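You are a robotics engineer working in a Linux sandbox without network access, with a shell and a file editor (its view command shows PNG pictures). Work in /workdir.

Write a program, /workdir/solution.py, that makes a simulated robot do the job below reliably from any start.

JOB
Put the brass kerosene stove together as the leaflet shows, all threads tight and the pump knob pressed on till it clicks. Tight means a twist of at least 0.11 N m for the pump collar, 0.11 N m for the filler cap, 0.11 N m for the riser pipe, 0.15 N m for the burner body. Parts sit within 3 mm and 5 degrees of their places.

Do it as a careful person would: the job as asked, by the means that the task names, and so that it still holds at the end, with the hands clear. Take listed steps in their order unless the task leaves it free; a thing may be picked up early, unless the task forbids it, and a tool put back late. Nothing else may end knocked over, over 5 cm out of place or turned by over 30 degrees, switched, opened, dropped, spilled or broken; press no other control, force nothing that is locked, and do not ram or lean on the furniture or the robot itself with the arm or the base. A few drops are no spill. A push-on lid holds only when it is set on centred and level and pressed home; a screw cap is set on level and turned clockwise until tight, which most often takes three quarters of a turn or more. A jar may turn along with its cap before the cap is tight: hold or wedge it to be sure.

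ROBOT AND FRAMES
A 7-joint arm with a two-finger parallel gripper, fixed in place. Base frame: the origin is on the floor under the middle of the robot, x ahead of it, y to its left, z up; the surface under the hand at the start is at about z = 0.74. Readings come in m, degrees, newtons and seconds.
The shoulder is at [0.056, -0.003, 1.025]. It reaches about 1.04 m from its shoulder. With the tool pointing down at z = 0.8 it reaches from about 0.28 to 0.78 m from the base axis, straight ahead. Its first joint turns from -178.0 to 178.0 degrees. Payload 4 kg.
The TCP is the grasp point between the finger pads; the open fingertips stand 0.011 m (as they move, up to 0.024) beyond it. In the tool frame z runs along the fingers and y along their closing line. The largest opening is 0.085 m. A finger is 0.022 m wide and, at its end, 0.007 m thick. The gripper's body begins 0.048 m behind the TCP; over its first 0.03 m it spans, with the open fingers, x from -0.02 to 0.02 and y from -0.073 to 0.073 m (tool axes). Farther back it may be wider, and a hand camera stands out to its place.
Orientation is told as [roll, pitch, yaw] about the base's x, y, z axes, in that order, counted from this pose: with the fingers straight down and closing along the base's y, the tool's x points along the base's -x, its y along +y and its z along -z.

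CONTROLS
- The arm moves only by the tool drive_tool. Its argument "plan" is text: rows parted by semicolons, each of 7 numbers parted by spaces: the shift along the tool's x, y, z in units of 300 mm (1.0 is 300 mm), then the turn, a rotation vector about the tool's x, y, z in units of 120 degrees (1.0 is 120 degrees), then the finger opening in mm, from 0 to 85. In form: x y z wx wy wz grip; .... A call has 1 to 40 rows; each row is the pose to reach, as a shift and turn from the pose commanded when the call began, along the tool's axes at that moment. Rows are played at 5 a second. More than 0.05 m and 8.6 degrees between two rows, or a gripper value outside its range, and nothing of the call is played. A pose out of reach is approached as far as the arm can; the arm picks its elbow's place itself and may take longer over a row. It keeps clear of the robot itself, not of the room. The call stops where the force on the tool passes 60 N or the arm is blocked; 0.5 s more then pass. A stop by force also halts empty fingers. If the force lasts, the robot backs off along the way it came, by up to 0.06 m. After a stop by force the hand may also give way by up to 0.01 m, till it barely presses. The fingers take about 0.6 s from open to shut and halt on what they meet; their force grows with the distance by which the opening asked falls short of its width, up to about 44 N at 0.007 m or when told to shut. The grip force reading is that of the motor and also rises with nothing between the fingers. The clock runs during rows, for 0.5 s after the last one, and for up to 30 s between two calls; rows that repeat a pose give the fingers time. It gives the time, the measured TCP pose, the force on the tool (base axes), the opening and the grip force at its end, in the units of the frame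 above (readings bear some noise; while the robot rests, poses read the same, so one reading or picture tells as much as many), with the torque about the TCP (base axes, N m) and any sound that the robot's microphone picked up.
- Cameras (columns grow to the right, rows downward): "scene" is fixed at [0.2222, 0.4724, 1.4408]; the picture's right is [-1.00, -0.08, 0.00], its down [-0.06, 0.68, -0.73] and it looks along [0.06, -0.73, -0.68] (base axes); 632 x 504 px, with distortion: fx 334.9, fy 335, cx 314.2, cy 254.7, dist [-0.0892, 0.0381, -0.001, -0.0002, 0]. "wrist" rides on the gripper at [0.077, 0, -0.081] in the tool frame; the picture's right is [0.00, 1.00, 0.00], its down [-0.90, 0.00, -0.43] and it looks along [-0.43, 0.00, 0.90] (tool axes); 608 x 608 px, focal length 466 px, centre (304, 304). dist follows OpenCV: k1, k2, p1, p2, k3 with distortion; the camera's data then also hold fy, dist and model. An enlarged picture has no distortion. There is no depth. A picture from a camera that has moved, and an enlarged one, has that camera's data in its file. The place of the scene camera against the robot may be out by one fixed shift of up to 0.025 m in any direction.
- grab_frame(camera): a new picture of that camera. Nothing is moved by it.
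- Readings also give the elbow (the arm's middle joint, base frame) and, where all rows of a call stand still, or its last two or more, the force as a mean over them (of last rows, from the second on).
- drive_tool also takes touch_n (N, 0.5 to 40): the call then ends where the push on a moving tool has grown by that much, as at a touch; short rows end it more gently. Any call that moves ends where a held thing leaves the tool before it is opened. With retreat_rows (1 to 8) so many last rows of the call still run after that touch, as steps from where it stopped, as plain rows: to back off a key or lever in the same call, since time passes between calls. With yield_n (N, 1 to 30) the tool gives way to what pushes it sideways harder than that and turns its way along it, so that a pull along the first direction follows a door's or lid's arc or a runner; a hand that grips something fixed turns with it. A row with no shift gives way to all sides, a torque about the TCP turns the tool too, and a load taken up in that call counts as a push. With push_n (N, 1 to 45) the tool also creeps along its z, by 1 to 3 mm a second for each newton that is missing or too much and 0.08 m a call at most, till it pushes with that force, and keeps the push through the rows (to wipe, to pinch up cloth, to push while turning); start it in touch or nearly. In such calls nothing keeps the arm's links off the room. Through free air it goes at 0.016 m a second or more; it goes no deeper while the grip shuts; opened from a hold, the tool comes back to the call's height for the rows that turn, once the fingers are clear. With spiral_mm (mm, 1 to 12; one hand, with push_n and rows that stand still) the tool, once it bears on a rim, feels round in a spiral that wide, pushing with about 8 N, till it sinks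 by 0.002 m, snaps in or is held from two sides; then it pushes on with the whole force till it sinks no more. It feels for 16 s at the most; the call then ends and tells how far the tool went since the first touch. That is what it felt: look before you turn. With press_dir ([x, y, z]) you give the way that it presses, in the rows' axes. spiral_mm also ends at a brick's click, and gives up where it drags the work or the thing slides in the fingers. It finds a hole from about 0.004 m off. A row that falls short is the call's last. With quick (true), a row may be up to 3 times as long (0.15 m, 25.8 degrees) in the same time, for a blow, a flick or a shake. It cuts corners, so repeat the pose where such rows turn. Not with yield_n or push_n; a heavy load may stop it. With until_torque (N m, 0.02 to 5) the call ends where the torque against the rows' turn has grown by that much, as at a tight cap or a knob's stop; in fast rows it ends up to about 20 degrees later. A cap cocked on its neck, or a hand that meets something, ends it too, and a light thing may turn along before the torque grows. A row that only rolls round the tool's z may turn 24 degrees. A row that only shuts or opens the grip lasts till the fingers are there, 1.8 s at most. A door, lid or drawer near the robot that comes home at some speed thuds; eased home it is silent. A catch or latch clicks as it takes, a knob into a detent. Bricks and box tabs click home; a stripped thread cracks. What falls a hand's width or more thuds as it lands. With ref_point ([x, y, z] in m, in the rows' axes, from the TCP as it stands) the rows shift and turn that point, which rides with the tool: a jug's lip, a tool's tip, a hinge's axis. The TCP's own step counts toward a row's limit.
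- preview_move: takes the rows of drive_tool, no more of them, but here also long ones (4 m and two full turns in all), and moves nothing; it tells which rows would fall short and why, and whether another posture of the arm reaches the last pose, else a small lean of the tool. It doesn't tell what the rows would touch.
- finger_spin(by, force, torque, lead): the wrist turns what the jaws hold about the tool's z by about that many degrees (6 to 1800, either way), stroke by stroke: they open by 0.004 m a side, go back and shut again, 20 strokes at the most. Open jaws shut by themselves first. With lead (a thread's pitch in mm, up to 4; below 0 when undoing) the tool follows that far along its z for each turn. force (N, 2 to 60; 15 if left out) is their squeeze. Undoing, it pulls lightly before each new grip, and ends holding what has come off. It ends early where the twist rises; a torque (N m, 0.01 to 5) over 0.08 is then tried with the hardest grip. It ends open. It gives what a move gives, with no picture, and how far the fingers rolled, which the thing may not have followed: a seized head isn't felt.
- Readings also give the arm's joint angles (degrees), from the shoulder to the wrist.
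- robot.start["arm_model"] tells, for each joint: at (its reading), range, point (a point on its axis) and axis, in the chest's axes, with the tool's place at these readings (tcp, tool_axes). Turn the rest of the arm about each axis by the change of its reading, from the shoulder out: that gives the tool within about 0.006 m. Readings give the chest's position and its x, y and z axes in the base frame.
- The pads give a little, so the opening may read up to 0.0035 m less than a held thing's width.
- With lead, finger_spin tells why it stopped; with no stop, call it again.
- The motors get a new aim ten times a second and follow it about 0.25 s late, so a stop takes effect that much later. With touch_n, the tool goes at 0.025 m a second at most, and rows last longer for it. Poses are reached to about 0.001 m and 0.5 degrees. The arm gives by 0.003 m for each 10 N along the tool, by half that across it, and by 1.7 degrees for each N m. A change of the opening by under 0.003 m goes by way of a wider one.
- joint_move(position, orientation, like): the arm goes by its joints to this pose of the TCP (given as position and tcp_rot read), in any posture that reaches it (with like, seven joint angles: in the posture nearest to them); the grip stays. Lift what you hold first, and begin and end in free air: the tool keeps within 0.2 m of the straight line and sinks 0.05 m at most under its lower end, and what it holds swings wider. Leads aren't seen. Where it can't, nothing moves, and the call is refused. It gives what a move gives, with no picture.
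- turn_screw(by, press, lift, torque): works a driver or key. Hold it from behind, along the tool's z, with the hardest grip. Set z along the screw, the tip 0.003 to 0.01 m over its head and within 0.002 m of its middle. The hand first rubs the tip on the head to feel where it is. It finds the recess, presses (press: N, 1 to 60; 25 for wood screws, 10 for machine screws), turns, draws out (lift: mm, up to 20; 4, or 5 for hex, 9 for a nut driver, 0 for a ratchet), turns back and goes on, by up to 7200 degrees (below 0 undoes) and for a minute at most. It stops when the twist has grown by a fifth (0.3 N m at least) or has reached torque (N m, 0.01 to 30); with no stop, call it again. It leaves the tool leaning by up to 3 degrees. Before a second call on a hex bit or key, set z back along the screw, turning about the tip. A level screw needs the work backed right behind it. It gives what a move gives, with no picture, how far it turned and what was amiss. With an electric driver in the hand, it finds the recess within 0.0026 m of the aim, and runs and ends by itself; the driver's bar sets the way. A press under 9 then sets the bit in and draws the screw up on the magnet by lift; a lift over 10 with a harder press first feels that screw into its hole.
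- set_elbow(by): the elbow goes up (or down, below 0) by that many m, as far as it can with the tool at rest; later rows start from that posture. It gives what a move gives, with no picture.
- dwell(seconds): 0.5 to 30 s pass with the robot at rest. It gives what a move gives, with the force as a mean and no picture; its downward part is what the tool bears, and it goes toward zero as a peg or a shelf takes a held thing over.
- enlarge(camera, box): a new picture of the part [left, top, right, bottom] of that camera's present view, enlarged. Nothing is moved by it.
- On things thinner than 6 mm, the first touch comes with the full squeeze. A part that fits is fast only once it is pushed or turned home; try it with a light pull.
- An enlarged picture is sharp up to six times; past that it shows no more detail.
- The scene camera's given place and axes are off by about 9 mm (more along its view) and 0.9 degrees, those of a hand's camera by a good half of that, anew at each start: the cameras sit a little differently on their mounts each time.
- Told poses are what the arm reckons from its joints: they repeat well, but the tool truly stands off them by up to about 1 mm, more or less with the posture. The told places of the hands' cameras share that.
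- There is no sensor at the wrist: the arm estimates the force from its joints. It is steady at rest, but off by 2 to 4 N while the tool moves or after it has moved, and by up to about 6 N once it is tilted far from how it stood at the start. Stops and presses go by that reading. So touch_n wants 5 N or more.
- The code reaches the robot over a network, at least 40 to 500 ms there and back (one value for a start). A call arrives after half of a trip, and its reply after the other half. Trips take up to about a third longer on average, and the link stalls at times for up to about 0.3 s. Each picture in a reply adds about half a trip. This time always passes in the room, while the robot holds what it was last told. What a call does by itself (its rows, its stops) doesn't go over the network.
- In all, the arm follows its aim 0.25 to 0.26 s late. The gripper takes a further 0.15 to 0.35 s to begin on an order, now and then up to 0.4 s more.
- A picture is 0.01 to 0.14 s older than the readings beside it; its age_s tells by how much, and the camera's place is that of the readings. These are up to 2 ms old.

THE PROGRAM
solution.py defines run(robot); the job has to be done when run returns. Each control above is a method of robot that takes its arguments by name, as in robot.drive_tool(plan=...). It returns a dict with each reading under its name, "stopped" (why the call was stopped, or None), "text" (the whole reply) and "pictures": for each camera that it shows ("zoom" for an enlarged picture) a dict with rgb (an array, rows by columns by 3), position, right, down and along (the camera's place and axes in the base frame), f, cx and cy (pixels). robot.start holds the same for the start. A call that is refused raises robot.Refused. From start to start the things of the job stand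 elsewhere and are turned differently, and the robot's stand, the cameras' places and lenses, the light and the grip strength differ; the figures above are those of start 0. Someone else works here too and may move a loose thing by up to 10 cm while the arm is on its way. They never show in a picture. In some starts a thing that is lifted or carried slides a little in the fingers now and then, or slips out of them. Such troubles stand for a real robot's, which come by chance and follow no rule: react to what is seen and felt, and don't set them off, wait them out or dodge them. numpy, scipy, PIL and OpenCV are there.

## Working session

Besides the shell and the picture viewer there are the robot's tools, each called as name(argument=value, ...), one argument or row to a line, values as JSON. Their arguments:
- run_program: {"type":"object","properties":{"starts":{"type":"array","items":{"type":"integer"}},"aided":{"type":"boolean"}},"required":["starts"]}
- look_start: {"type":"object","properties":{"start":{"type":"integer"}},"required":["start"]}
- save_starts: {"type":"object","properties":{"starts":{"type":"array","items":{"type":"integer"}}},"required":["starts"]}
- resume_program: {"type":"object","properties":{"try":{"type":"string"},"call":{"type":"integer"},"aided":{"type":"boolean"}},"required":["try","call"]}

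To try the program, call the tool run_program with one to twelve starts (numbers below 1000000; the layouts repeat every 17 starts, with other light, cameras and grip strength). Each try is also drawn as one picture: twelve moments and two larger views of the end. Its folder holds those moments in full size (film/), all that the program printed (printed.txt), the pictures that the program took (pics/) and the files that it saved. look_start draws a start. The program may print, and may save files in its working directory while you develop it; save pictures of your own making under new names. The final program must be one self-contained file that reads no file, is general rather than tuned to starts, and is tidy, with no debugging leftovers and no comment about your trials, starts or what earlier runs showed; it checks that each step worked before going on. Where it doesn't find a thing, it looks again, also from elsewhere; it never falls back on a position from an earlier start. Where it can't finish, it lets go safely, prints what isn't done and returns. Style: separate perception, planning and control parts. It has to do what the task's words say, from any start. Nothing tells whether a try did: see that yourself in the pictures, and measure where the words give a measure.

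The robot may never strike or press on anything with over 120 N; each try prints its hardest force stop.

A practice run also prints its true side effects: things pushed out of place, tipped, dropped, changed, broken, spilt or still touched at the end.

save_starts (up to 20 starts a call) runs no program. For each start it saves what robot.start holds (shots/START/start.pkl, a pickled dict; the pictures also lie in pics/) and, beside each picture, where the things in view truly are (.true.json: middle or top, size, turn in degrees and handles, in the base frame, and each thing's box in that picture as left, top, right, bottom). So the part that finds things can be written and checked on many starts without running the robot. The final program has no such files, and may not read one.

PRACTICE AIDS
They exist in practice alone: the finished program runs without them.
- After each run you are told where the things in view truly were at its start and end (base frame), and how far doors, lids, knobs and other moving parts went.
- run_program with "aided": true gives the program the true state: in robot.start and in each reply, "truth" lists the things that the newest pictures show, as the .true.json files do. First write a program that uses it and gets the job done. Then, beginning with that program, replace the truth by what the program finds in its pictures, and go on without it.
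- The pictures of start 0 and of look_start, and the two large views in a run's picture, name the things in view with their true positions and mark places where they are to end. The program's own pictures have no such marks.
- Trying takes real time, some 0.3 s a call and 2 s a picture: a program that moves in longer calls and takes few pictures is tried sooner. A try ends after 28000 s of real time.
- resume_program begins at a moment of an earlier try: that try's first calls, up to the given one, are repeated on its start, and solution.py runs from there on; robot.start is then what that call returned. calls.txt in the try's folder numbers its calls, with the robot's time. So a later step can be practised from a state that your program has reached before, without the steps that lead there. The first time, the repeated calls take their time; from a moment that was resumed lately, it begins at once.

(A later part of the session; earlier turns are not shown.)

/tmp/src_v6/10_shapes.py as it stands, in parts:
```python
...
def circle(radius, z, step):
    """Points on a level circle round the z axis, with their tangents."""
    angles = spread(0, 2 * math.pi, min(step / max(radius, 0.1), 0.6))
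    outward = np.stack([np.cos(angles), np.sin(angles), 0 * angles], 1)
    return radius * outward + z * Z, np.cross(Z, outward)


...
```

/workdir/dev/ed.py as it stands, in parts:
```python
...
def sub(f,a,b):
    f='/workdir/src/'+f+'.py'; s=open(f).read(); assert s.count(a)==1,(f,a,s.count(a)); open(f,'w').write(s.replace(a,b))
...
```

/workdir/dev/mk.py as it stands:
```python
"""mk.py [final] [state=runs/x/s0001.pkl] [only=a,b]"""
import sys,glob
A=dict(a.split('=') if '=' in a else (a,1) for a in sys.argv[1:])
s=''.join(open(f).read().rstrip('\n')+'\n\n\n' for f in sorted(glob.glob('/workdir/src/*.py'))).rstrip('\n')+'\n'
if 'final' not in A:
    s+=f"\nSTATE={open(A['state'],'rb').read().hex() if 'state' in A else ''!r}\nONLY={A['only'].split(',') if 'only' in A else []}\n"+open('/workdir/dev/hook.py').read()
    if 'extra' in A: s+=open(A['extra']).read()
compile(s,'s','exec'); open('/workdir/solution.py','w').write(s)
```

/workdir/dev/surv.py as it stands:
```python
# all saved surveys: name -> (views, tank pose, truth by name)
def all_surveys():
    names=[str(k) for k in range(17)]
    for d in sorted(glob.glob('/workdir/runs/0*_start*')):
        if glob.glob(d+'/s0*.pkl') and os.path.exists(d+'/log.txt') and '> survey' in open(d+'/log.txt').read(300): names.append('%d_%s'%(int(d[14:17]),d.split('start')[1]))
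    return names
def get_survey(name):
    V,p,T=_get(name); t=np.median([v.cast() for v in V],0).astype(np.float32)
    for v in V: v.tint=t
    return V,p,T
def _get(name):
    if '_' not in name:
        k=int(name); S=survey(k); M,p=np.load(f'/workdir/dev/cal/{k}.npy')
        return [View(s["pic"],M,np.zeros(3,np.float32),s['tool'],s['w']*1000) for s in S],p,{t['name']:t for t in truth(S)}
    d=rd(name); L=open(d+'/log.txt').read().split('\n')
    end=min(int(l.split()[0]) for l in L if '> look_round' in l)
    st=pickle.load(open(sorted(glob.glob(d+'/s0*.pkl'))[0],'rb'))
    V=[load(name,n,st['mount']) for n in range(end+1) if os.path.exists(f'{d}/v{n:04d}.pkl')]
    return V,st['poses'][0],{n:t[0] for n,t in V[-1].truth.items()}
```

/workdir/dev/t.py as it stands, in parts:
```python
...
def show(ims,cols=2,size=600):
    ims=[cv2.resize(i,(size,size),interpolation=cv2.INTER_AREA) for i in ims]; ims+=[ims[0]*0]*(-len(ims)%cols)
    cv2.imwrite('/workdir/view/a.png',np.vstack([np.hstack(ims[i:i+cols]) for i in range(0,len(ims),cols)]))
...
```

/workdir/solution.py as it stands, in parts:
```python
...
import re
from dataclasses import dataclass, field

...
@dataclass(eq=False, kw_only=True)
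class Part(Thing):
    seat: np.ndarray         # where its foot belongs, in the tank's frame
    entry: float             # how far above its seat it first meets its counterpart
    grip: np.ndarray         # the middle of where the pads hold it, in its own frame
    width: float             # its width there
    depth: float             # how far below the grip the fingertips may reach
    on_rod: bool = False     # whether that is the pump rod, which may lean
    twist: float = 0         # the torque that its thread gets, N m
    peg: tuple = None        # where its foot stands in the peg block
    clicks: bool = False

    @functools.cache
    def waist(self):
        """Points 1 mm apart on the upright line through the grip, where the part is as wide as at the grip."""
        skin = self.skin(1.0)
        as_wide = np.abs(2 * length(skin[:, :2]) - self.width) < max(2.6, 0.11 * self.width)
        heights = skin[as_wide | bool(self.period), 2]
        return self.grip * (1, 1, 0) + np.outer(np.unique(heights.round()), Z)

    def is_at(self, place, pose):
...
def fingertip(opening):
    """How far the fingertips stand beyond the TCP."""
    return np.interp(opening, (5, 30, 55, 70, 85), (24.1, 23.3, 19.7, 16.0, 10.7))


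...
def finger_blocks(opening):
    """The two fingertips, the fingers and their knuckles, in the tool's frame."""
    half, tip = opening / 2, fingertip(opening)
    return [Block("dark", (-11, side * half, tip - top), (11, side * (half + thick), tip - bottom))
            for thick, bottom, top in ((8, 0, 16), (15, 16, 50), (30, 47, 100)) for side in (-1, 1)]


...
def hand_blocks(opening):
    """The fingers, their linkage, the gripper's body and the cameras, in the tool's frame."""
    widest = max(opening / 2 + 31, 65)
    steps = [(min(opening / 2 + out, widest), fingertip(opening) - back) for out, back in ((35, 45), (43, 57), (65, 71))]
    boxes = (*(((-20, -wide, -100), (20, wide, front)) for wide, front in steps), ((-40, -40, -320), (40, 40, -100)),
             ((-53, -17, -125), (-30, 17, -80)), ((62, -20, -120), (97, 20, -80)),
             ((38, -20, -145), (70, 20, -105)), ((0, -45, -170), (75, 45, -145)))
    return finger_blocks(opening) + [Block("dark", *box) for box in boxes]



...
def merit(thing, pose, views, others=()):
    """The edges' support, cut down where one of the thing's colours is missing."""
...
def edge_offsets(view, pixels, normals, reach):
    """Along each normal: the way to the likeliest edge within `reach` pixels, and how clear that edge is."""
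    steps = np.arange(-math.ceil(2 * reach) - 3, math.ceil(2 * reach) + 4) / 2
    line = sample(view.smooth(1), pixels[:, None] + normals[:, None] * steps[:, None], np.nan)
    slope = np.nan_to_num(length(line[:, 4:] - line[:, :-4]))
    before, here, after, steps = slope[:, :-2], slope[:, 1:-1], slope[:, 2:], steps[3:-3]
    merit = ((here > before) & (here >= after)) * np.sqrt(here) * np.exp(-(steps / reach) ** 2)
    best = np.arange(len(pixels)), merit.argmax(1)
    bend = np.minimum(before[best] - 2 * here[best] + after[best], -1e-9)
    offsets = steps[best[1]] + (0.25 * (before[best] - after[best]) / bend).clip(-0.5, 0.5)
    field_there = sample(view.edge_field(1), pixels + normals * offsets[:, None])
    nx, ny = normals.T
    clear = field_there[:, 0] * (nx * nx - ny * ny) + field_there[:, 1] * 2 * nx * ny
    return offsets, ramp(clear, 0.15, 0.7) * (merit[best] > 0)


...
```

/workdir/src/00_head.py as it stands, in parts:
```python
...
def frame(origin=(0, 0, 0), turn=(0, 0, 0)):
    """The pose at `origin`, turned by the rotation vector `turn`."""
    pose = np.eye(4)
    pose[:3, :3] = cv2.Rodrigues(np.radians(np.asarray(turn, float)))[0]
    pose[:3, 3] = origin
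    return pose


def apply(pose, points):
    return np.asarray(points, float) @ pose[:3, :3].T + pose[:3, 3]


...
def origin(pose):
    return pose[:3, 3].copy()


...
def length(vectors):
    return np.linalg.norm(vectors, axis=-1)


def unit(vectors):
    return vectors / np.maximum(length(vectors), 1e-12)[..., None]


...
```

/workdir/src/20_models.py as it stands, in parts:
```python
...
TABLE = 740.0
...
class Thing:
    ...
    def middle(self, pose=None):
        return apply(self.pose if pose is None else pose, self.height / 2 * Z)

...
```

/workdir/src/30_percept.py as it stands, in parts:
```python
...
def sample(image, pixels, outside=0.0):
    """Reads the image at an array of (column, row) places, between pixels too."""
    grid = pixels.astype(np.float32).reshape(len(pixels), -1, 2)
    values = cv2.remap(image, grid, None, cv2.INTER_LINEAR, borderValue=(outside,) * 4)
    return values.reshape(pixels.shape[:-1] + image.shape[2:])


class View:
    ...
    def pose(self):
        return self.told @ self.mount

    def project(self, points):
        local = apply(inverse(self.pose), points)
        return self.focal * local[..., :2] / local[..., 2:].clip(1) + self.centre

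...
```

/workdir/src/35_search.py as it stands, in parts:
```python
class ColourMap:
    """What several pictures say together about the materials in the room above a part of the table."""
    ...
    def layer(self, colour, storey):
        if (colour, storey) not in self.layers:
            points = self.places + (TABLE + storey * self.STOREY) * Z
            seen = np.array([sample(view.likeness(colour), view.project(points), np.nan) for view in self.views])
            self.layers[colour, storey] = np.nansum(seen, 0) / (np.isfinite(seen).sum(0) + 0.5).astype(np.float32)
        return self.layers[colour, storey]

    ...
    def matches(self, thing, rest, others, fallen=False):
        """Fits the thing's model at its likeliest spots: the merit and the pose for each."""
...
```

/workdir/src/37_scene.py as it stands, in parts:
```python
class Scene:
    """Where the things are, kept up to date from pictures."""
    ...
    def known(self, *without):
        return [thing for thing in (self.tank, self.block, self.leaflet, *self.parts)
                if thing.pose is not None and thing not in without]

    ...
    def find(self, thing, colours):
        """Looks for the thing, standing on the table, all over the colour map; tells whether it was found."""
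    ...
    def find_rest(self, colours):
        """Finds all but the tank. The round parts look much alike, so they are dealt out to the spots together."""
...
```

```bash
cd /workdir && export OMP_NUM_THREADS=1 && diff /tmp/src_v6/35_search.py src/35_search.py; cat > dev/a8.py <<'E'
exec(open('/workdir/dev/t.py').read()); exec(open('/workdir/dev/surv.py').read())
ims=[]
for name,pn in (('27_18','pump knob'),('29_40','pump knob')):
    V,p,TR=get_survey(name)
    sc=Scene(); sc.tank.pose=p; cm=ColourMap(V,origin(p),560); sc.find_rest(cm)
    c=np.array(TR[pn]['centre'])*1000
    print(len(V),[origin(v.tool).round() for v in V])
    for v in V:
        u=v.project(c)
        if (u>0).all() and (u<608).all():
            im=v.rgb[:,:,::-1].copy(); cv2.circle(im,u.astype(int),25,(0,255,0),1); ims.append(im)
    L=cm.layer('dark',2); im=cv2.cvtColor((L*255).astype(np.uint8),cv2.COLOR_GRAY2BGR); cv2.circle(im,((c-cm.places[0,0])[:2]/4).astype(int),8,(0,255,0),1); ims.append(im)
show(ims,4,400)
E
timeout 300 python3 dev/a8.py
```

```text
15c15
<             self.layers[colour, storey] = np.nansum(seen, 0) / (np.isfinite(seen).sum(0) + 0.1).astype(np.float32)
---
>             self.layers[colour, storey] = np.nansum(seen, 0) / (np.isfinite(seen).sum(0) + 0.5).astype(np.float32)
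30c30
<         colour, headings = thing.shapes[0].colour, [frame(turn=angle * Z) for angle in angles]
---
>         colour, headings = thing.colour, [frame(turn=angle * Z) for angle in angles]
51,61c51,57
<         turnable, coarse = has_heading(thing, rest), max(1.0, thing.radius / 100)
<         angles = range(0, 360 if fallen else thing.period or 360, 5) if turnable else [0]
<         taken = [other for other in others if other.name == "leaflet" or not (fallen and thing.large)]
<         grounds = ("red", "brass", "wood") if fallen else ("red",)
<         for pose in self.spots(thing, rest, angles, 4 if thing.period else 10, taken, grounds):
<             views = showing(self.views, thing, pose)
<             if views:
<                 poses = turns(pose, likely_turns(thing) if turnable else [0], thing.height / 2 * Z)
<                 if fallen and thing.large and not thing.period:
<                     poses += [end_for_end(thing, pose) for pose in poses]
<                     pose = best_shift(thing, poses, views, (6, 24), 1.4, others, pose[:3, 1:3].T)
---
>         angles = range(0, 360 if fallen else thing.period or 360, 5) if has_heading(thing, rest) else [0]
>         taken = [other for other in others if other.colour in ("paper", thing.colour) or not (fallen and thing.large)]
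>         grounds, coarse = ("red", "brass", "wood") if fallen else ("red",), max(1.0, thing.radius / 100)
>         for pose in self.spots(thing, rest, angles, 4 if thing.period or thing.probes else 10, taken, grounds):
>             if views := showing(self.views, thing, pose):
>                 if fallen and thing.slim:
>                     pose = fit_slim(thing, pose, views, others)
62a59
>                     poses = turns(pose, likely_turns(thing, pose), thing.height / 2 * Z)
86a84,91
> def fit_slim(part, guess, views, others):
>     """The pose of a fallen leg, whose colour tells its line, or of the pump rod, whose washer tells its place."""
>     pivot = part.probes[0].mean(0) if part.probes else part.height / 2 * Z
>     poses = turns(guess, likely_turns(part, guess), pivot)
>     poses += [pose @ frame(2 * pivot, 180 * X) for pose in poses]
>     return best_shift(part, poses, views, 6 if part.probes else (0, 6, 24), 1.4, others, guess[:3, :3].T)
> 
> 
99,100c104
<         angles = likely_turns(part, unknown=True) if has_heading(part, rest) else [0]
<         poses += turns(shifted(rest, perch - TABLE * Z), angles, part.height / 2 * Z)
---
>         poses += turns(shifted(rest, perch - TABLE * Z), likely_turns(part, rest), part.height / 2 * Z)
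157,159c161,165
< def likely_turns(thing, unknown=False):
<     """By how much its heading may be off, if that is unknown or else taken from its patch of colour."""
<     if unknown or thing.extent < 40 or thing.name == "tank":
---
> def likely_turns(thing, pose):
>     """By how much its heading may be off, if that is taken from its patch of colour."""
>     if not has_heading(thing, pose):
>         return [0]
>     if thing.extent < 50 or thing.name == "tank":
169c175
<     main = apply(pose, Thing("main", [s for s in thing.shapes if s.colour == thing.shapes[0].colour]).skin())
---
>     main = apply(pose, Thing("main", [shape for shape in thing.shapes if shape.colour == thing.colour]).skin())
10 [array([ 412., -142., 1150.]), array([ 426.,  105., 1150.]), array([ 283.,  308., 1150.]), array([  46.,  380., 1150.]), array([ 111.,  578., 1150.]), array([ 376.,  486., 1149.]), array([ 567.,  281., 1150.]), array([ 640.,    9., 1150.]), array([ 577., -264., 1150.]), array([ 392., -475., 1150.])]
11 [array([ 250., -329., 1150.]), array([ 412., -142., 1150.]), array([ 425.,  105., 1150.]), array([ 283.,  308., 1150.]), array([  46.,  380., 1150.]), array([ 110.,  578., 1150.]), array([ 376.,  486., 1150.]), array([ 567.,  281., 1151.]), array([ 639.,   10., 1150.]), array([ 576., -264., 1150.]), array([ 392., -475., 1150.])]
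```

View /workdir/view/a.png

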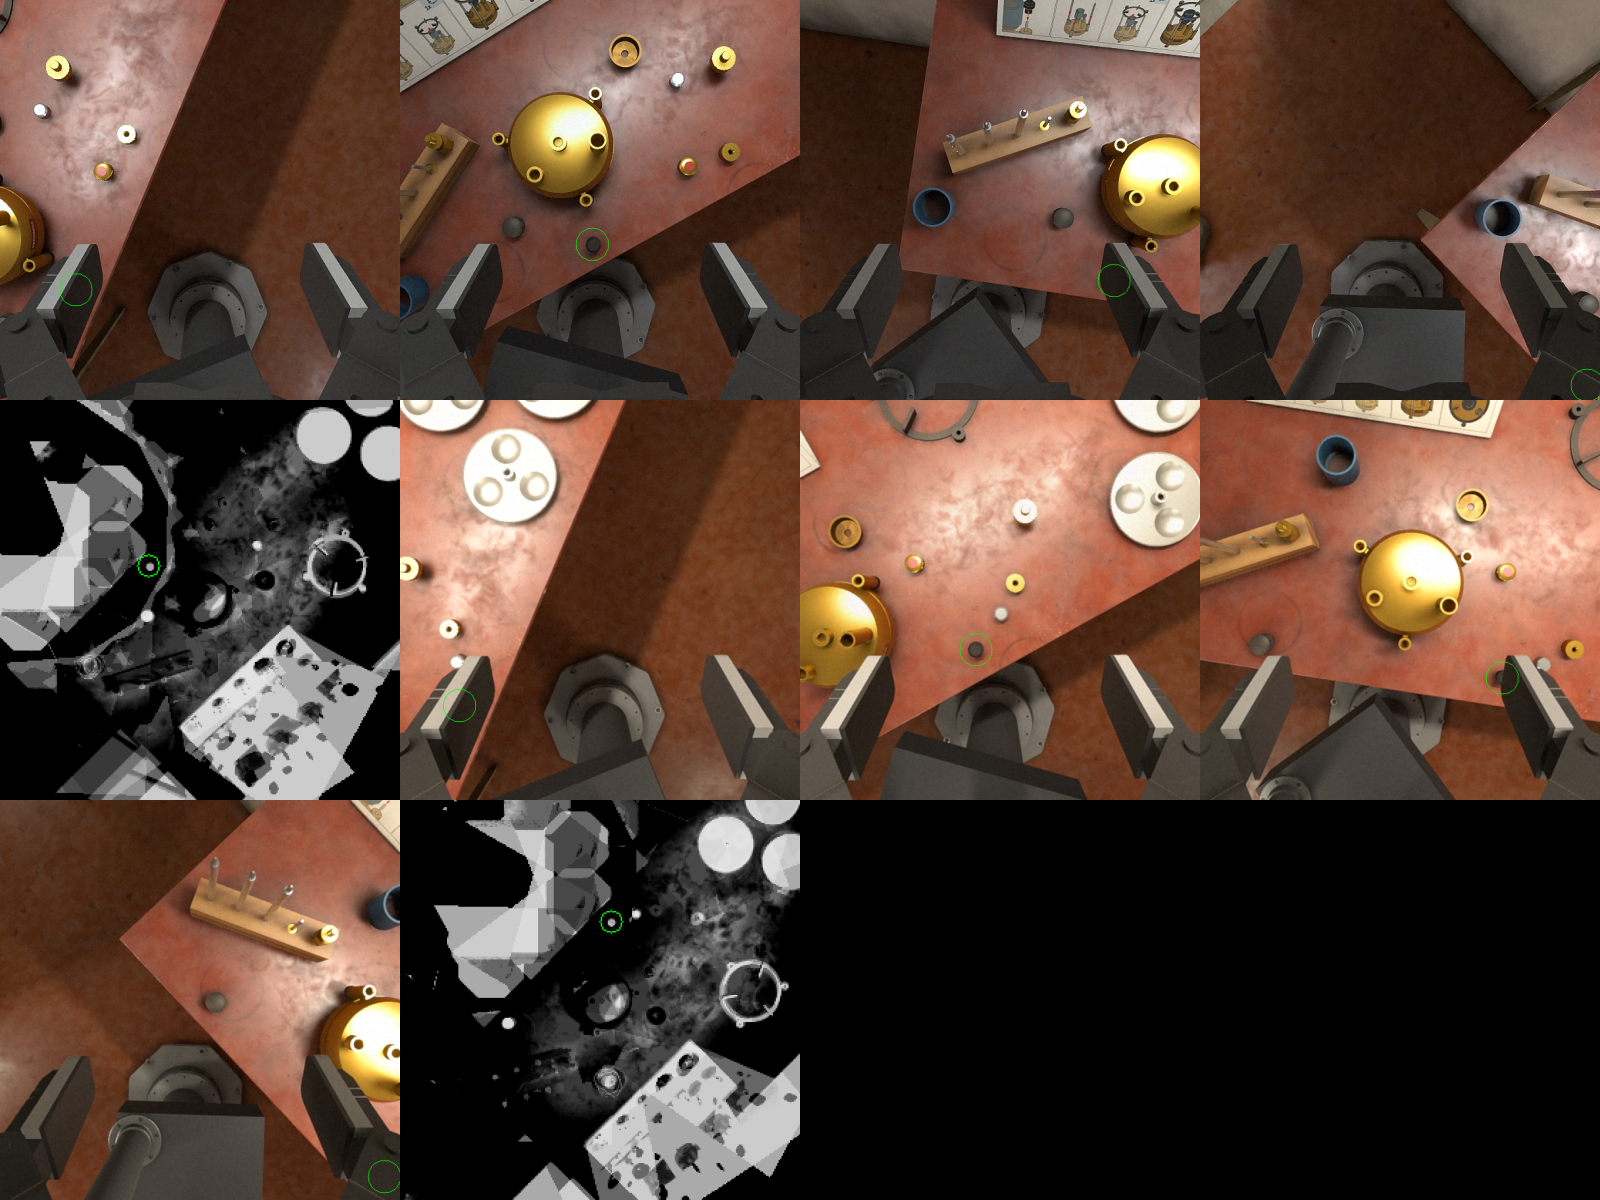

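```bash
cd /workdir && export OMP_NUM_THREADS=1 && cat dev/r2.py dev/r3.py; grep -h "rod" runs/036*/printed.txt | head; grep -n "rod" runs/036*/log.txt | grep -i "search\|make_out\|suspects" | cut -c1-170 | head -30
```

```text
exec(open('/workdir/dev/t.py').read())
for a in sys.argv[1:]:
    run,n,i=a.split(':'); V=[load(run,k) for k in range(int(n),int(n)+14) if os.path.exists(f'{rd(run)}/v{k:04d}.pkl')][:3]; sc=scene_of(V[-1]); p=sc.parts[int(i)]; t0=time.time()
    S=sc.suspects(p,ColourMap(V,p.middle(),300)); O=sc.known(p)
    print(a,[v.n for v in V],[(t['centre'],t['tilt']) for t in V[-1].truth[p.name]],[(p.middle(s).round(),round(tilt_of(s)),round(merit(p,s,showing(V,p,s),O),2).item()) for s in S[:3]],round(time.time()-t0))
exec(open('/workdir/dev/t.py').read())
V=[load('27_20',n) for n in (139,141,143)]; sc=scene_of(V[-1]); p=sc.rod; O=sc.known(p)
c=np.array([499,80,783.])
P=[frame(c,h*Z)@frame(turn=25*Y)@frame(-p.height/2*Z) for h in range(0,360,3)]
T=polish(p,best_shift(p,P,V,4,1,O,(X,Y,Z)),V,O,2,True); print(p.middle(T),tilt_of(T),bearing(T[:3,2]),support(p,T,V,O),merit(p,T,V,O),plausibility(p,T,V,O),coincides(p,T,sc.obstacles(p)))
show([draw(v,[(p,T)],O,k=4,crop=True) for v in V],3,330)
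Trouble with the pump rod: injected.
Trouble with the pump rod: the pump rod isn't to be seen.
Not put on: pump rod, pump collar, pump knob.
runs/036_start218/log.txt:172:137 > search pump rod
runs/036_start218/log.txt:173:137 > search_part pump rod
runs/036_start218/log.txt:181:144  < make_out pump rod 0.00 [402. 444. 747.] err [ 31.9  22.9 -25.9] tilt 92.0/136 [140, 142, 144]
runs/036_start218/log.txt:201:169  < make_out pump rod 0.00 [607. 465. 787.] err [237.4  44.1  13.7] tilt 95.6/136 [165, 167, 169]
runs/036_start218/log.txt:207:175  < make_out pump rod 0.00 [659. 411. 759.] err [288.9  -9.8 -14.1] tilt 60.0/136 [171, 173, 175]
runs/036_start218/log.txt:213:181  < make_out pump rod 0.00 [582. 453. 747.] err [211.9  32.2 -25.9] tilt 92.0/136 [177, 179, 181]
runs/036_start218/log.txt:229:204 TROUBLE in search the pump rod isn't to be seen
```

```bash
cd /workdir && export OMP_NUM_THREADS=1 && sed -n 172,200p runs/036_start218/log.txt | cut -c1-110; grep -l "search pump rod" runs/*/log.txt
```

```text
137 > search pump rod
137 > search_part pump rod
137 > colour_maps pump rod
137 > look_closely pump rod
137 > look_round 
138    . drive  460.6 [437.8 428.8 942.7] [  0.    0.1 152.2] F [0.3 2.1 1.7] w 26.0 j [  6. -74.] 
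139    . drive  461.9 [437.8 428.8 943. ] [  0.    0.1 152.2] F [0.5 2.  1.6] w 85.3 j [  6. -74.] 
141    . drive  465.0 [443.8 493.4 935.2] [  -0.1  -10.  -127.8] F [1.  1.2 1.4] w 85.3 j [-9. -2.] 
143    . drive  468.0 [383.1 470.  943.1] [  0.2   0.1 -48.2] F [-1.4  0.7  1.3] w 85.3 j [-27.  64.] 
144  < make_out pump rod 0.00 [402. 444. 747.] err [ 31.9  22.9 -25.9] tilt 92.0/136 [140, 142, 144]
144 > look_round 
145    . drive  476.3 [ 431.1  379.3 1004.4] [  0.   -0.2 151.1] F [-0.5  1.1  0.3] w 85.3 j [ 10. -70.] 
146    . drive  478.0 [ 442.4  357.1 1018.7] [ -0.1   0.2 112. ] F [-0.2  2.  -0.1] w 85.3 j [  19. -104.] 
148    . drive  482.1 [ 433.6  480.3 1030.6] [  -0.1    9.8 -127.7] F [-0.4  1.3  1.6] w 85.3 j [-9. -3.] 
150    . drive  486.1 [ 312.5  458.8 1019.5] [ 0.   0.1 -7.9] F [0.2 1.1 0.9] w 85.3 j [-38.  96.] 
151    . set_e {'by': 0.2} 488.0 [ 312.3  458.9 1019. ] [ 0.1  0.1 -8. ] F [-1.4  0.3  1.2] w 85.3 j [ -7. 108
152 > look_round 
153    . drive  520.0 [ 397.5  234.6 1019.9] [  0.1  -0.2 -13.6] F [-0.1  1.3  1.6] w 85.3 j [ -2. 131.] 
155    . drive  523.2 [ 513.2  305.8 1018.6] [  -0.3   -0.3 -103.8] F [-0.1  1.2  1.6] w 85.3 j [19. 50.] 
157    . drive  526.7 [ 577.5  175.  1019.5] [ -0.2   0.  156.4] F [-0.6  1.9  0.7] w 85.3 j [ 41. -26.] 
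158    . set_e {'by': 0.2} 528.4 [ 577.6  175.1 1019.5] [ -0.2   0.1 156.5] F [-0.4  1.6  1.6] w 85.3 j [ 16. 
160    . drive  531.7 [ 452.3  126.4 1018.9] [-0.3  0.  66.4] F [0.3 0.6 1.7] w 85.3 j [  37. -120.] 
161    . set_e {'by': 0.2} 532.5 [ 452.4  126.3 1018.7] [-0.3  0.  66.5] F [ 0.7 -0.2  1.9] w 85.3 j [  37. -1
162 > look_closely pump rod
162 > look_round 
163    . set_e {'by': 0.2} 563.5 [ 452.4  126.3 1018.8] [-0.3  0.  66.5] F [0.3 1.4 1. ] w 85.3 j [  37. -120.
164    . drive  567.0 [582.8 469.3 950.8] [  0.   19.9 172.3] F [1.8 1.1 1.3] w 85.3 j [ 12. -56.] 
166    . drive  569.3 [607.2 473.2 952.3] [   0.1    9.9 -138.7] F [-0.5  1.2  2.2] w 85.3 j [-5. -1.] 
168    . drive  571.6 [601.4 448.2 952.2] [  0.   20.2 -91.5] F [-0.5  2.4  2.5] w 85.3 j [-22.  52.] 
runs/027_start20/log.txt
runs/028_start21/log.txt
runs/028_start26/log.txt
runs/034_start205/log.txt
runs/036_start218/log.txt
```

```bash
cd /workdir && export OMP_NUM_THREADS=1 && cat > dev/a8.py <<'E'
exec(open('/workdir/dev/t.py').read()); exec(open('/workdir/dev/surv.py').read())
for name,pn in (('2','pan ring'),('27_18','pump knob'),('29_40','pump knob')):
    V,p,TR=get_survey(name)
    sc=Scene(); sc.tank.pose=p; cm=ColourMap(V,origin(p),560); sc.find_rest(cm)
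    t=[x for x in sc.parts if x.name==pn][0]
    c=np.array(TR[pn]['centre'])*1000
    print(name,pn,t.pose is not None,[(i,round(float(s),2)) for i,(s,q) in enumerate(cm.matches(t,frame(TABLE*Z),sc.known(*[x for x in sc.parts if not x.peg and (not x.period or x is t)]))) if length((t.middle(q)-c)[:2])<20])
E
grep -n "search pump rod" -A8 runs/034_start205/log.txt | cut -c1-100 | head -20
for k in 0.25 0.1; do sed -i "s/np.isfinite(seen).sum(0) + [0-9.]*)/np.isfinite(seen).sum(0) + $k)/" src/35_search.py; echo == $k; (timeout 300 python3 dev/a8.py &  timeout 300 python3 dev/r2.py 36_218:147:2 27_20:139:2; wait); done
```

```text
179:142 > search pump rod
180-142 > search_part pump rod
181-142 > colour_maps pump rod
182-142 > look_closely pump rod
183-142 > look_round 
184-143    . drive  472.2 [451.2 360.3 942.1] [ -0.1  -0.1 146.5] F [-0.2  1.3 -2. ] w 26.0 j [ 10. 
185-144    . drive  473.8 [451.3 360.1 942.1] [ -0.1  -0.1 146.3] F [-0.8  1.7 -2.4] w 84.7 j [ 10. 
186-146    . drive  476.9 [446.8 404.9 943.8] [   0.3   -0.1 -133.6] F [-0.9  0.6 -3.1] w 84.7 j [-9
187-148    . drive  479.9 [433.4 362.7 945.1] [  0.1  20.  -53.8] F [-1.6  0.3 -1.2] w 84.7 j [-40. 
== 0.25
2 pan ring False [(0, 0.4)]
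27_18 pump knob True [(3, 0.67)]
29_40 pump knob True [(2, 0.6)]
36_218:147:2 [147, 149, 152] [([0.37, 0.421, 0.773], 136)] [(array([370., 421., 773.]), 136, 0.49), (array([685., 312., 799.]), 92, 0.22), (array([682., 361., 799.]), 92, 0.21)] 30
27_20:139:2 [139, 141, 143] [([0.499, 0.08, 0.783], 25)] [(array([498.,  80., 782.]), 24, 0.46), (array([ 422., -275.,  776.]), 40, 0.32), (array([ 409., -284.,  769.]), 53, 0.24)] 47
== 0.1
2 pan ring False [(0, 0.4)]
27_18 pump knob True [(2, 0.67)]
29_40 pump knob True [(2, 0.6)]
36_218:147:2 [147, 149, 152] [([0.37, 0.421, 0.773], 136)] [(array([370., 421., 773.]), 136, 0.49), (array([685., 312., 799.]), 92, 0.22), (array([682., 361., 799.]), 92, 0.21)] 28
27_20:139:2 [139, 141, 143] [([0.499, 0.08, 0.783], 25)] [(array([498.,  80., 782.]), 24, 0.46), (array([ 422., -275.,  776.]), 40, 0.32), (array([ 409., -284.,  769.]), 53, 0.24)] 46
```

```bash
cd /workdir && export OMP_NUM_THREADS=1 && sed -i "s/np.isfinite(seen).sum(0) + [0-9.]*)/np.isfinite(seen).sum(0) + 0.2)/" src/35_search.py && cat > dev/lf.py <<'E'
exec(open('/workdir/dev/t.py').read()); exec(open('/workdir/dev/surv.py').read())
ims=[]; seen=set()
for name in all_surveys()[::-1]:
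    k=int(name.split('_')[-1])%17
    if k in seen: continue
    try: V,p,TR=get_survey(name)
    except Exception: continue
    sc=Scene(); sc.tank.pose=p
    if not sc.find(sc.leaflet,ColourMap(V,origin(p),560)): continue
    seen.add(k)
    T=sc.leaflet.pose@sc.leaflet.shapes[0].pose
    g=np.dstack([*np.meshgrid(np.linspace(-210,210,420),np.linspace(305,0,305)),np.zeros((305,420))]); W=apply(T,g)
    out=np.zeros((305,420,3),np.uint8); best=np.zeros((305,420))
    for v in V:
        u=v.project(W); ok=((u>0)&(u<[607,370])).all(-1); q=ok*abs(unit(origin(v.pose)-W)@T[:3,2])*((origin(v.pose)-origin(T))@T[:3,2]>0)
        m=q>best; out[m]=sample(v.rgb,u)[m][:,::-1]; best=np.maximum(best,q)
    cv2.putText(out,str(k),(5,20),0,.7,(0,0,255),2); ims.append(out)
ims+=[ims[0]*0]*(-len(ims)%4)
cv2.imwrite('view/a.png',np.vstack([np.hstack(ims[i:i+4]) for i in range(0,len(ims),4)]))
E
timeout 500 python3 dev/lf.py; ls shots | tr '\n' ' '
```

```text
0 1 10 11 12 13 14 15 16 2 3 4 5 6 7 8 9 
```

View /workdir/view/a.png

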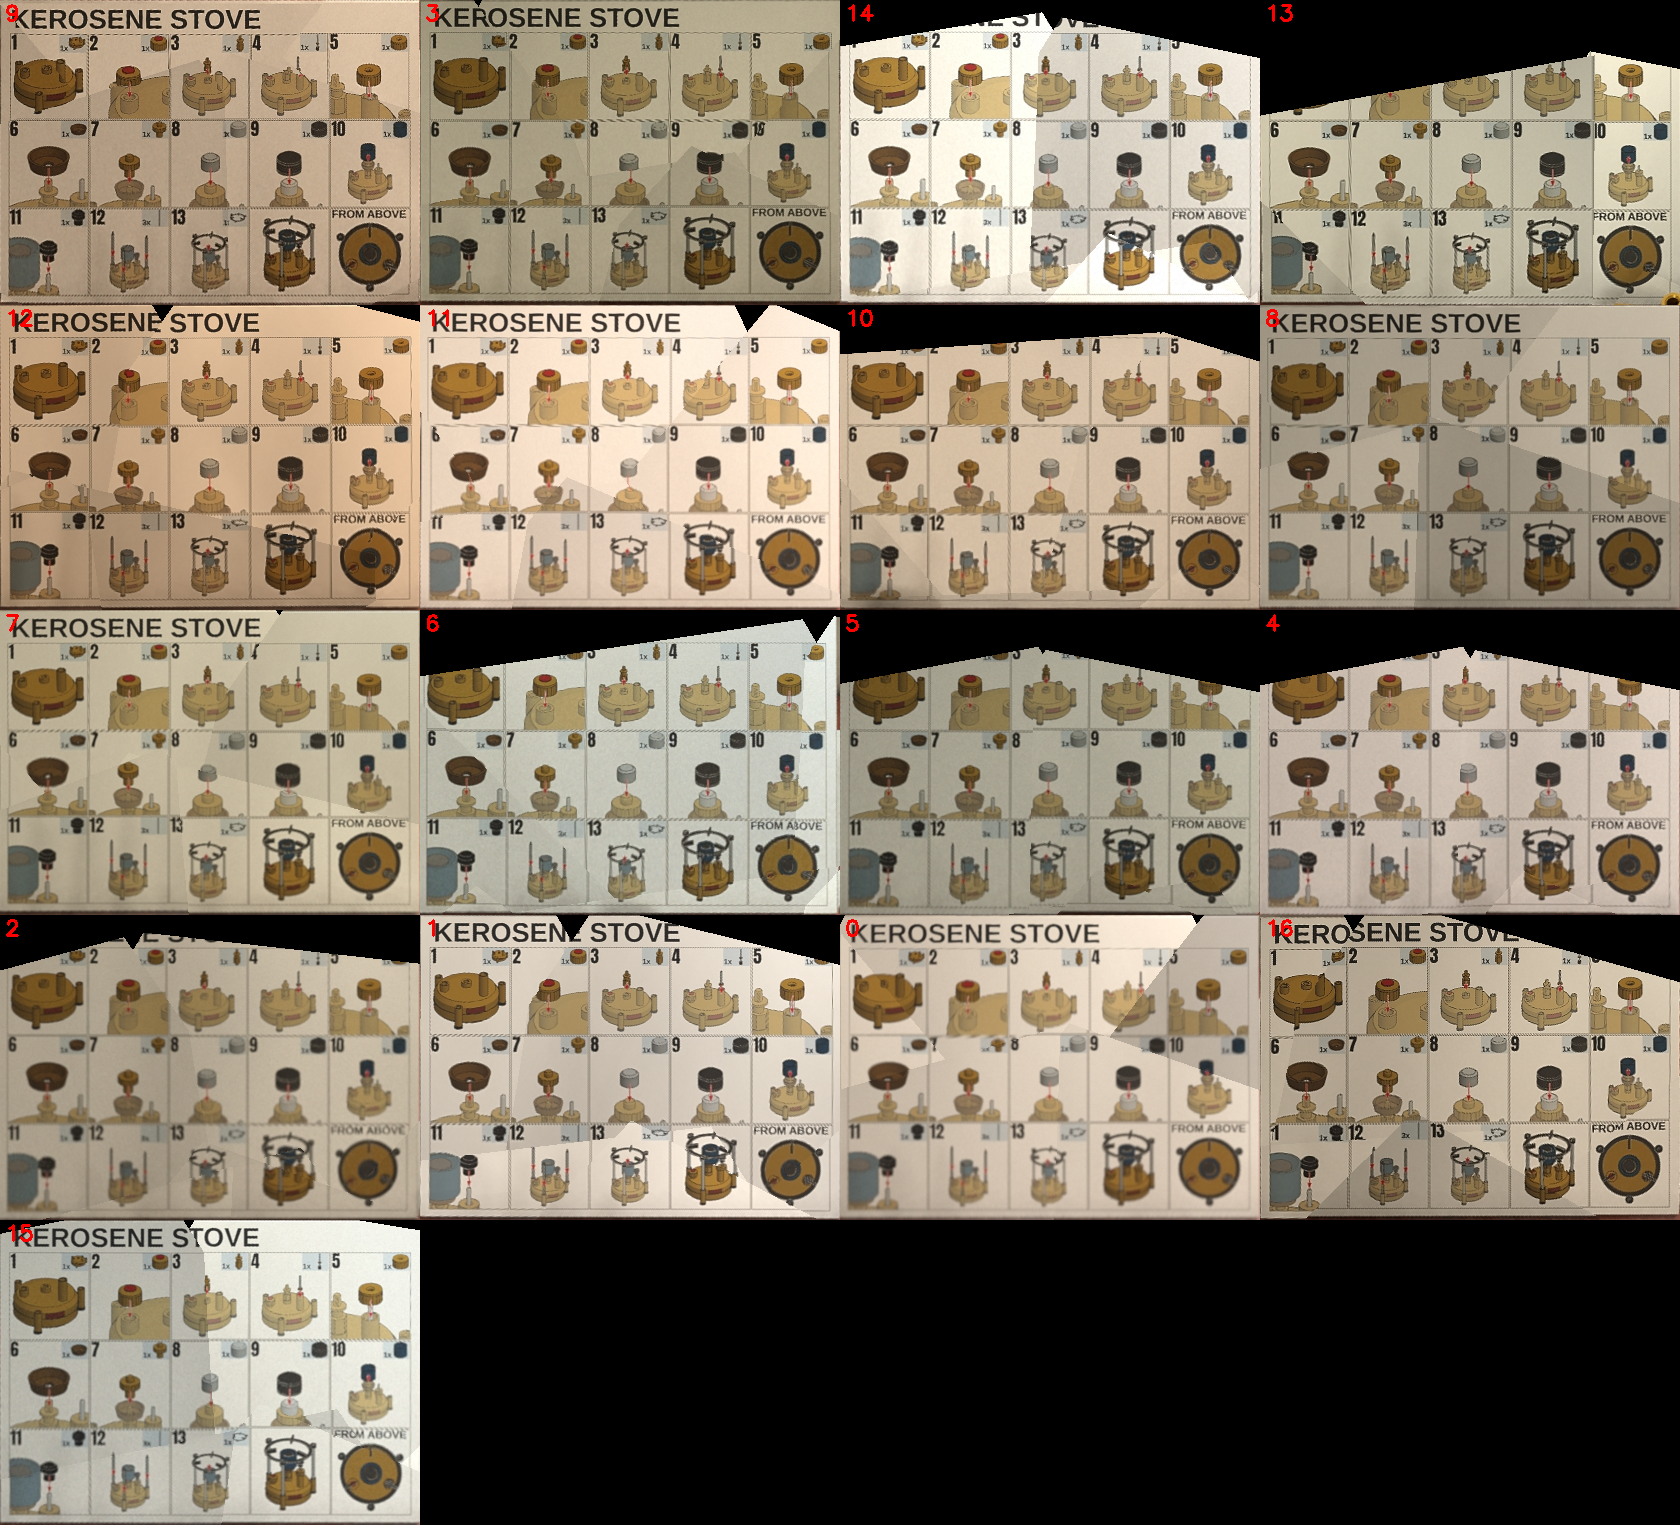

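```bash
cd /workdir && export OMP_NUM_THREADS=1 && cp -r src /tmp/src_v7 && cat dev/ed.py && python3 - <<'E'
import sys; sys.path.append('dev')
from ed import *
sub('00_head','from dataclasses import dataclass, field','from dataclasses import dataclass')
sub('20_models','''    widest = max(opening / 2 + 31, 65)
    steps = [(min(opening / 2 + out, widest), fingertip(opening) - back) for out, back in ((35, 45), (43, 57), (65, 71))]
''','''    half, tip = opening / 2, fingertip(opening)
    widest = max(half + 31, 65)
    steps = [(min(half + out, widest), tip - back) for out, back in ((35, 45), (43, 57), (65, 71))]
''')
sub('20_models','''class Part(Thing):
    seat: np.ndarray         # where its foot belongs, in the tank's frame
    entry: float             # how far above its seat it first meets its counterpart
    grip: np.ndarray         # the middle of where the pads hold it, in its own frame
    width: float             # its width there
    depth: float             # how far below the grip the fingertips may reach
    on_rod: bool = False     # whether that is the pump rod, which may lean
    twist: float = 0         # the torque that its thread gets, N m
    peg: tuple = None        # where its foot stands in the peg block
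    clicks: bool = False
''','''class Part(Thing):
    """A thing that belongs on the tank."""
    seat: np.ndarray         # where its foot belongs, in the tank's frame
    entry: float             # how far above its seat it first meets its counterpart
    on_rod: bool = False     # whether that counterpart is the pump rod, which may lean
    grip: np.ndarray         # the middle of where the pads hold it, in its own frame
    width: float             # its width there
    depth: float             # how far below the grip the fingertips may reach
    peg: tuple = None        # where its foot stands in the peg block
    twist: float = 0         # the torque that its thread gets, N m
    clicks: bool = False     # whether it is pressed on till it clicks
''')
sub('30_percept','''    merit = ((here > before) & (here >= after)) * np.sqrt(here) * np.exp(-(steps / reach) ** 2)
    best = np.arange(len(pixels)), merit.argmax(1)''','''    peaks = ((here > before) & (here >= after)) * np.sqrt(here) * np.exp(-(steps / reach) ** 2)
    best = np.arange(len(pixels)), peaks.argmax(1)''')
sub('30_percept','(merit[best] > 0)','(peaks[best] > 0)')
E
python3 dev/mk.py final; awk 'length>120{print FILENAME": "FNR}' solution.py; python3 dev/mk.py state=/tmp/s.pkl "only=burner body"; sed -n 1,200p dev/hook.py
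```

```text
import re
def sub(f,a,b):
    f='/workdir/src/'+f+'.py'; s=open(f).read(); assert s.count(a)==1,(f,a,s.count(a)); open(f,'w').write(s.replace(a,b))
def fn(f,name,new):
    """replace a def (method or function) by new text"""
    f='/workdir/src/'+f+'.py'; s=open(f).read(); m=list(re.finditer(r'^( *)def '+name+r'\(.*\n(?:(?:\1 .*)?\n)*',s,re.M)); assert len(m)==1,(name,len(m)); m=m[0]
    gap='\n'*(len(m.group(0))-len(m.group(0).rstrip('\n')))
    open(f,'w').write(s[:m.start()]+(new.strip('\n')+gap if new else '')+s[m.end():])


# ======== development hook
import pickle,time,os,glob,traceback
np.set_printoptions(precision=1,suppress=True,linewidth=200)
class DEV: n=0; truth={}; views=[]; job=None; t0=time.time(); obs=[]
def log(*a):
    with open('log.txt','a') as f: print(DEV.n,*a,file=f)
_SKIP=('time','position','tcp_rot','ft_force','ft_torque','grip_width','gripper_force','joint angles','elbow','chest position','chest axes',"joints allow a turn about the tool's z of",'mean force')
_call=Arm.call
def call(self,control,**k):
    try: r=_call(self,control,**k)
    except Trouble as t: log('   !',str(t)[:150]); raise
    DEV.n+=1
    if r.get('truth'):
        for n in {t['name'] for t in r['truth']}:
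            new=[t for t in r['truth'] if t['name']==n]; o=DEV.truth.get(n); DEV.truth[n]=new
            if o and n not in('idli plate','stove leg') and new[0]['foot_top_z'][0]<.75 and length(np.subtract(o[0]['centre'],new[0]['centre']))>.004: log('TRUE MOVE',n,o[0]['centre'],new[0]['centre'],'yaw',o[0]['yaw'],new[0]['yaw'],'tilt',new[0]['tilt'])
    if control not in('grab_frame','enlarge'):
        ex=[l.replace('the force on the tool changed by as much as was asked','touch').split('; the commanded')[0] for l in r['text'].split('\n') if l.split(':')[0] not in _SKIP]
        log('   .',control[:5],{a:b for a,b in k.items() if a in('touch_n','push_n','spiral_mm','by')} or '',r.get('time'),origin(self.pose),np.array(r['tcp_rot']),'F',np.array(r['ft_force']),'w',round(self.width,1),'j',self.joints[[2,6]].round(),ex or '')
    return r
Arm.call=call
_look=Arm.look
def look(self,*a,**k):
    v=_look(self,*a,**k); v.n=DEV.n
    pickle.dump(dict(rgb=cv2.imencode('.png',v.rgb)[1],focal=v.focal,centre=v.centre,told=v.told,tool=v.tool,opening=v.opening,mount=v.mount.copy(),tint=v.tint.copy(),truth=dict(DEV.truth),state=state(DEV.job)),open(f'v{DEV.n:04d}.pkl','wb'))
    return v
Arm.look=look
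def things(sc): return [sc.tank,sc.block,sc.leaflet,*sc.parts]
def state(job):
    sc=job.scene; ix=sc.parts.index
    return dict(tint=job.arm.tint.copy(),places=sc.places,poses=[t.pose for t in things(sc)],pegged=[ix(p) for p in sc.pegged],mounted=[ix(p) for p in sc.mounted],mount=job.arm.mount.copy(),seats=[p.seat for p in sc.parts],opening=job.arm.opening)
def restore(sc,s):
    for t,p in zip(things(sc),s['poses']): t.pose=p
    for t,p in zip(sc.parts[10:13],s['seats'][10:13]): t.seat=p
    sc.places=s.get('places',[]); sc.pegged={sc.parts[i] for i in s['pegged']}; sc.mounted=[sc.parts[i] for i in s['mounted']]
def err(t):
    T=DEV.truth.get({'tank':'stove tank'}.get(t.name,t.name))
    if not T or t.pose is None: return ''
    k=t.skin(); c=apply(t.pose,(k.min(0)+k.max(0))/2*((1,1,1) if t.period else (0,0,1)))
    b=min(T,key=lambda b:length(np.array(b['centre'])*1000-c))
    return f"err {c-np.array(b['centre'])*1000} tilt {angle_between(t.pose[:3,2],Z):.1f}/{b['tilt']}"
def spy(cls,name):
    f=getattr(cls,name)
    def g(self,*a,**k):
        t=a[0] if a and isinstance(a[0],Thing) else None; p0=None if t is None else t.pose; c=time.process_time()
        if cls is Job: log('>',name,t.name if t else '')
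        try: r=f(self,*a,**k)
        except Trouble as e:
            if not hasattr(e,'told'): log('TROUBLE in',name,e); e.told=1
            raise
        if name=='make_out':
            t.pose=r[1]; log(' < make_out',t.name,f'{r[0]:.2f}',t.middle().round(),err(t),[v.n for v in a[2]]); t.pose=p0; pickle.dump((a[1],r[1],[v.n for v in a[2]],self.parts.index(t)),open(f'm{DEV.n:04d}.pkl','wb'))
        elif t is not None and t.pose is not None and cls is Scene:
            x=''
            V=[a[1]] if isinstance(a[1],View) else a[1]
            if isinstance(V,list) and V: x=f'sup {support(t,t.pose,V,self.known(t))[0]:.2f} v{[v.n for v in V]}'
            log(' <',name,t.name,r if np.size(r)<4 else '',origin(t.pose),'d',origin(t.pose)-origin(p0) if p0 is not None else '',x,err(t),f'{time.process_time()-c:.1f}s')
        return r
    setattr(cls,name,g)
for _n in [n for n in vars(Scene) if n.startswith(('track','find','make_out'))]: spy(Scene,_n)
for _n in [n for n,f in vars(Job).items() if callable(f) and n[0]!='_' and n not in('travel','tool_for','install','gap')]: spy(Job,_n)
_init=Job.__init__
def init(self,robot): _init(self,robot); DEV.job=self
Job.__init__=init
_install=Job.install
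def install(self,part,**a):
    if a: log('NOTE reinstall',part.name); return _install(self,part,**a)
    if part in self.scene.mounted and DEV.n==0 or (ONLY and part.name not in ONLY): return
    pickle.dump(state(self),open(f's{DEV.n:04d}.pkl','wb')); log('=====',part.name,round(time.time()-DEV.t0))
    return _install(self,part)
Job.install=install
_ready=Job.get_ready
def ready(self):
    if not STATE: _ready(self); log('mount',origin(self.arm.mount),turn_of(self.arm.mount)); return
    s=pickle.loads(bytes.fromhex(STATE)); restore(self.scene,s); self.arm.mount[:]=s['mount']; self.arm.opening=s['opening']; self.arm.tint[:]=s.get('tint',0)
Job.get_ready=ready
_ainit=Arm.__init__
def ainit(self,robot):
    if 'wrist' not in (robot.start.get('pictures') or {}): robot.start['pictures']=robot.grab_frame(camera='wrist')['pictures']
    _ainit(self,robot)
Arm.__init__=ainit
_run=run
def run(robot):
    try: _run(robot)
    except Exception as e: DEV.job.arm.look(); robot.grab_frame(camera='scene'); print(repr(e)[:150],[(f.name,f.lineno) for f in traceback.extract_tb(e.__traceback__) if f.name!='g'][-3:])
```

resume_program(
  try="036_start215",
  call=300,
  aided=true,
)

```text
start 215: the program ran to its end; ended at 2776 s after 452 calls; force stops 0; side effects: stove burner on the floor; picture: runs/038_start215/film.png
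truly, at the start (base frame, m): stove tank middle [0.456, -0.128, 0.803], turned 116.0 degrees; pump rod middle [0.437, 0.107, 0.79], turned -96.0 degrees; spirit cup middle [0.37, -0.314, 0.747], turned 157.0 degrees; burner thimble middle [0.463, -0.362, 0.748], turned -133.0 degrees; flame cap middle [0.315, 0.075, 0.752], turned -163.0 degrees; wind shield middle [0.585, 0.092, 0.765], turned 177.0 degrees; stove leg middle [0.441, 0.152, 0.835], turned -96.0 degrees; stove leg middle [0.446, 0.197, 0.835], turned -96.0 degrees; stove leg middle [0.451, 0.242, 0.835], turned -96.0 degrees; pan ring middle [0.611, -0.476, 0.75], turned -3.0 degrees; filler cap middle [0.304, -0.414, 0.75], turned 28.0 degrees; riser pipe middle [0.432, 0.063, 0.809], turned -96.0 degrees; pump collar middle [0.451, -0.528, 0.748], turned -140.0 degrees; burner body middle [0.553, -0.297, 0.761], turned 13.0 degrees; pump knob middle [0.286, -0.132, 0.753], turned 175.0 degrees; peg block middle [0.441, 0.152, 0.764], turned 84.0 degrees
truly, at the end (base frame, m): stove tank middle [0.456, -0.128, 0.803], turned 115.0 degrees; pump rod middle [0.451, -0.075, 0.853], turned -156.0 degrees; spirit cup middle [0.446, -0.133, 0.867], turned 103.0 degrees; burner thimble middle [0.463, -0.362, 0.748], turned -133.0 degrees; flame cap middle [0.315, 0.075, 0.752], turned -163.0 degrees; wind shield middle [0.585, 0.092, 0.765], turned 177.0 degrees; stove leg middle [0.441, 0.152, 0.835], turned -96.0 degrees; stove leg middle [0.446, 0.197, 0.835], turned -96.0 degrees; stove leg middle [0.451, 0.242, 0.835], turned -96.0 degrees; pan ring middle [0.611, -0.476, 0.75], turned -3.0 degrees; filler cap middle [0.446, -0.127, 0.874], turned -1.0 degrees; riser pipe middle [0.445,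 -0.133, 0.844], turned -135.0 degrees; pump collar middle [0.451, -0.076, 0.863], turned -114.0 degrees; burner body middle [0.364, -0.124, 0.064], turned -117.0 degrees; pump knob middle [0.286, -0.132, 0.753], turned 175.0 degrees; peg block middle [0.441, 0.152, 0.764], turned 84.0 degrees
Trouble with the burner body: the hand can't get at the burner body.
Trouble with the burner body: the burner body doesn't go onto its seat.
Trouble with the burner body: the burner body doesn't go onto its seat.
Trouble with the burner body: the burner body doesn't go onto its seat.
Trouble with the burner body: the burner body doesn't go onto its seat.
Trouble with the burner body: the burner body doesn't go onto its seat.
Trouble with the burner body: the burner body doesn't go onto its seat.
Trouble with the burner body: the burner body doesn't go onto its seat.
Stopped, since the burner body couldn't be put on.
Not put on: filler cap, burner body, burner thimble, flame cap, wind shield, pump knob, stove leg, stove leg, stove leg, pan ring.
```

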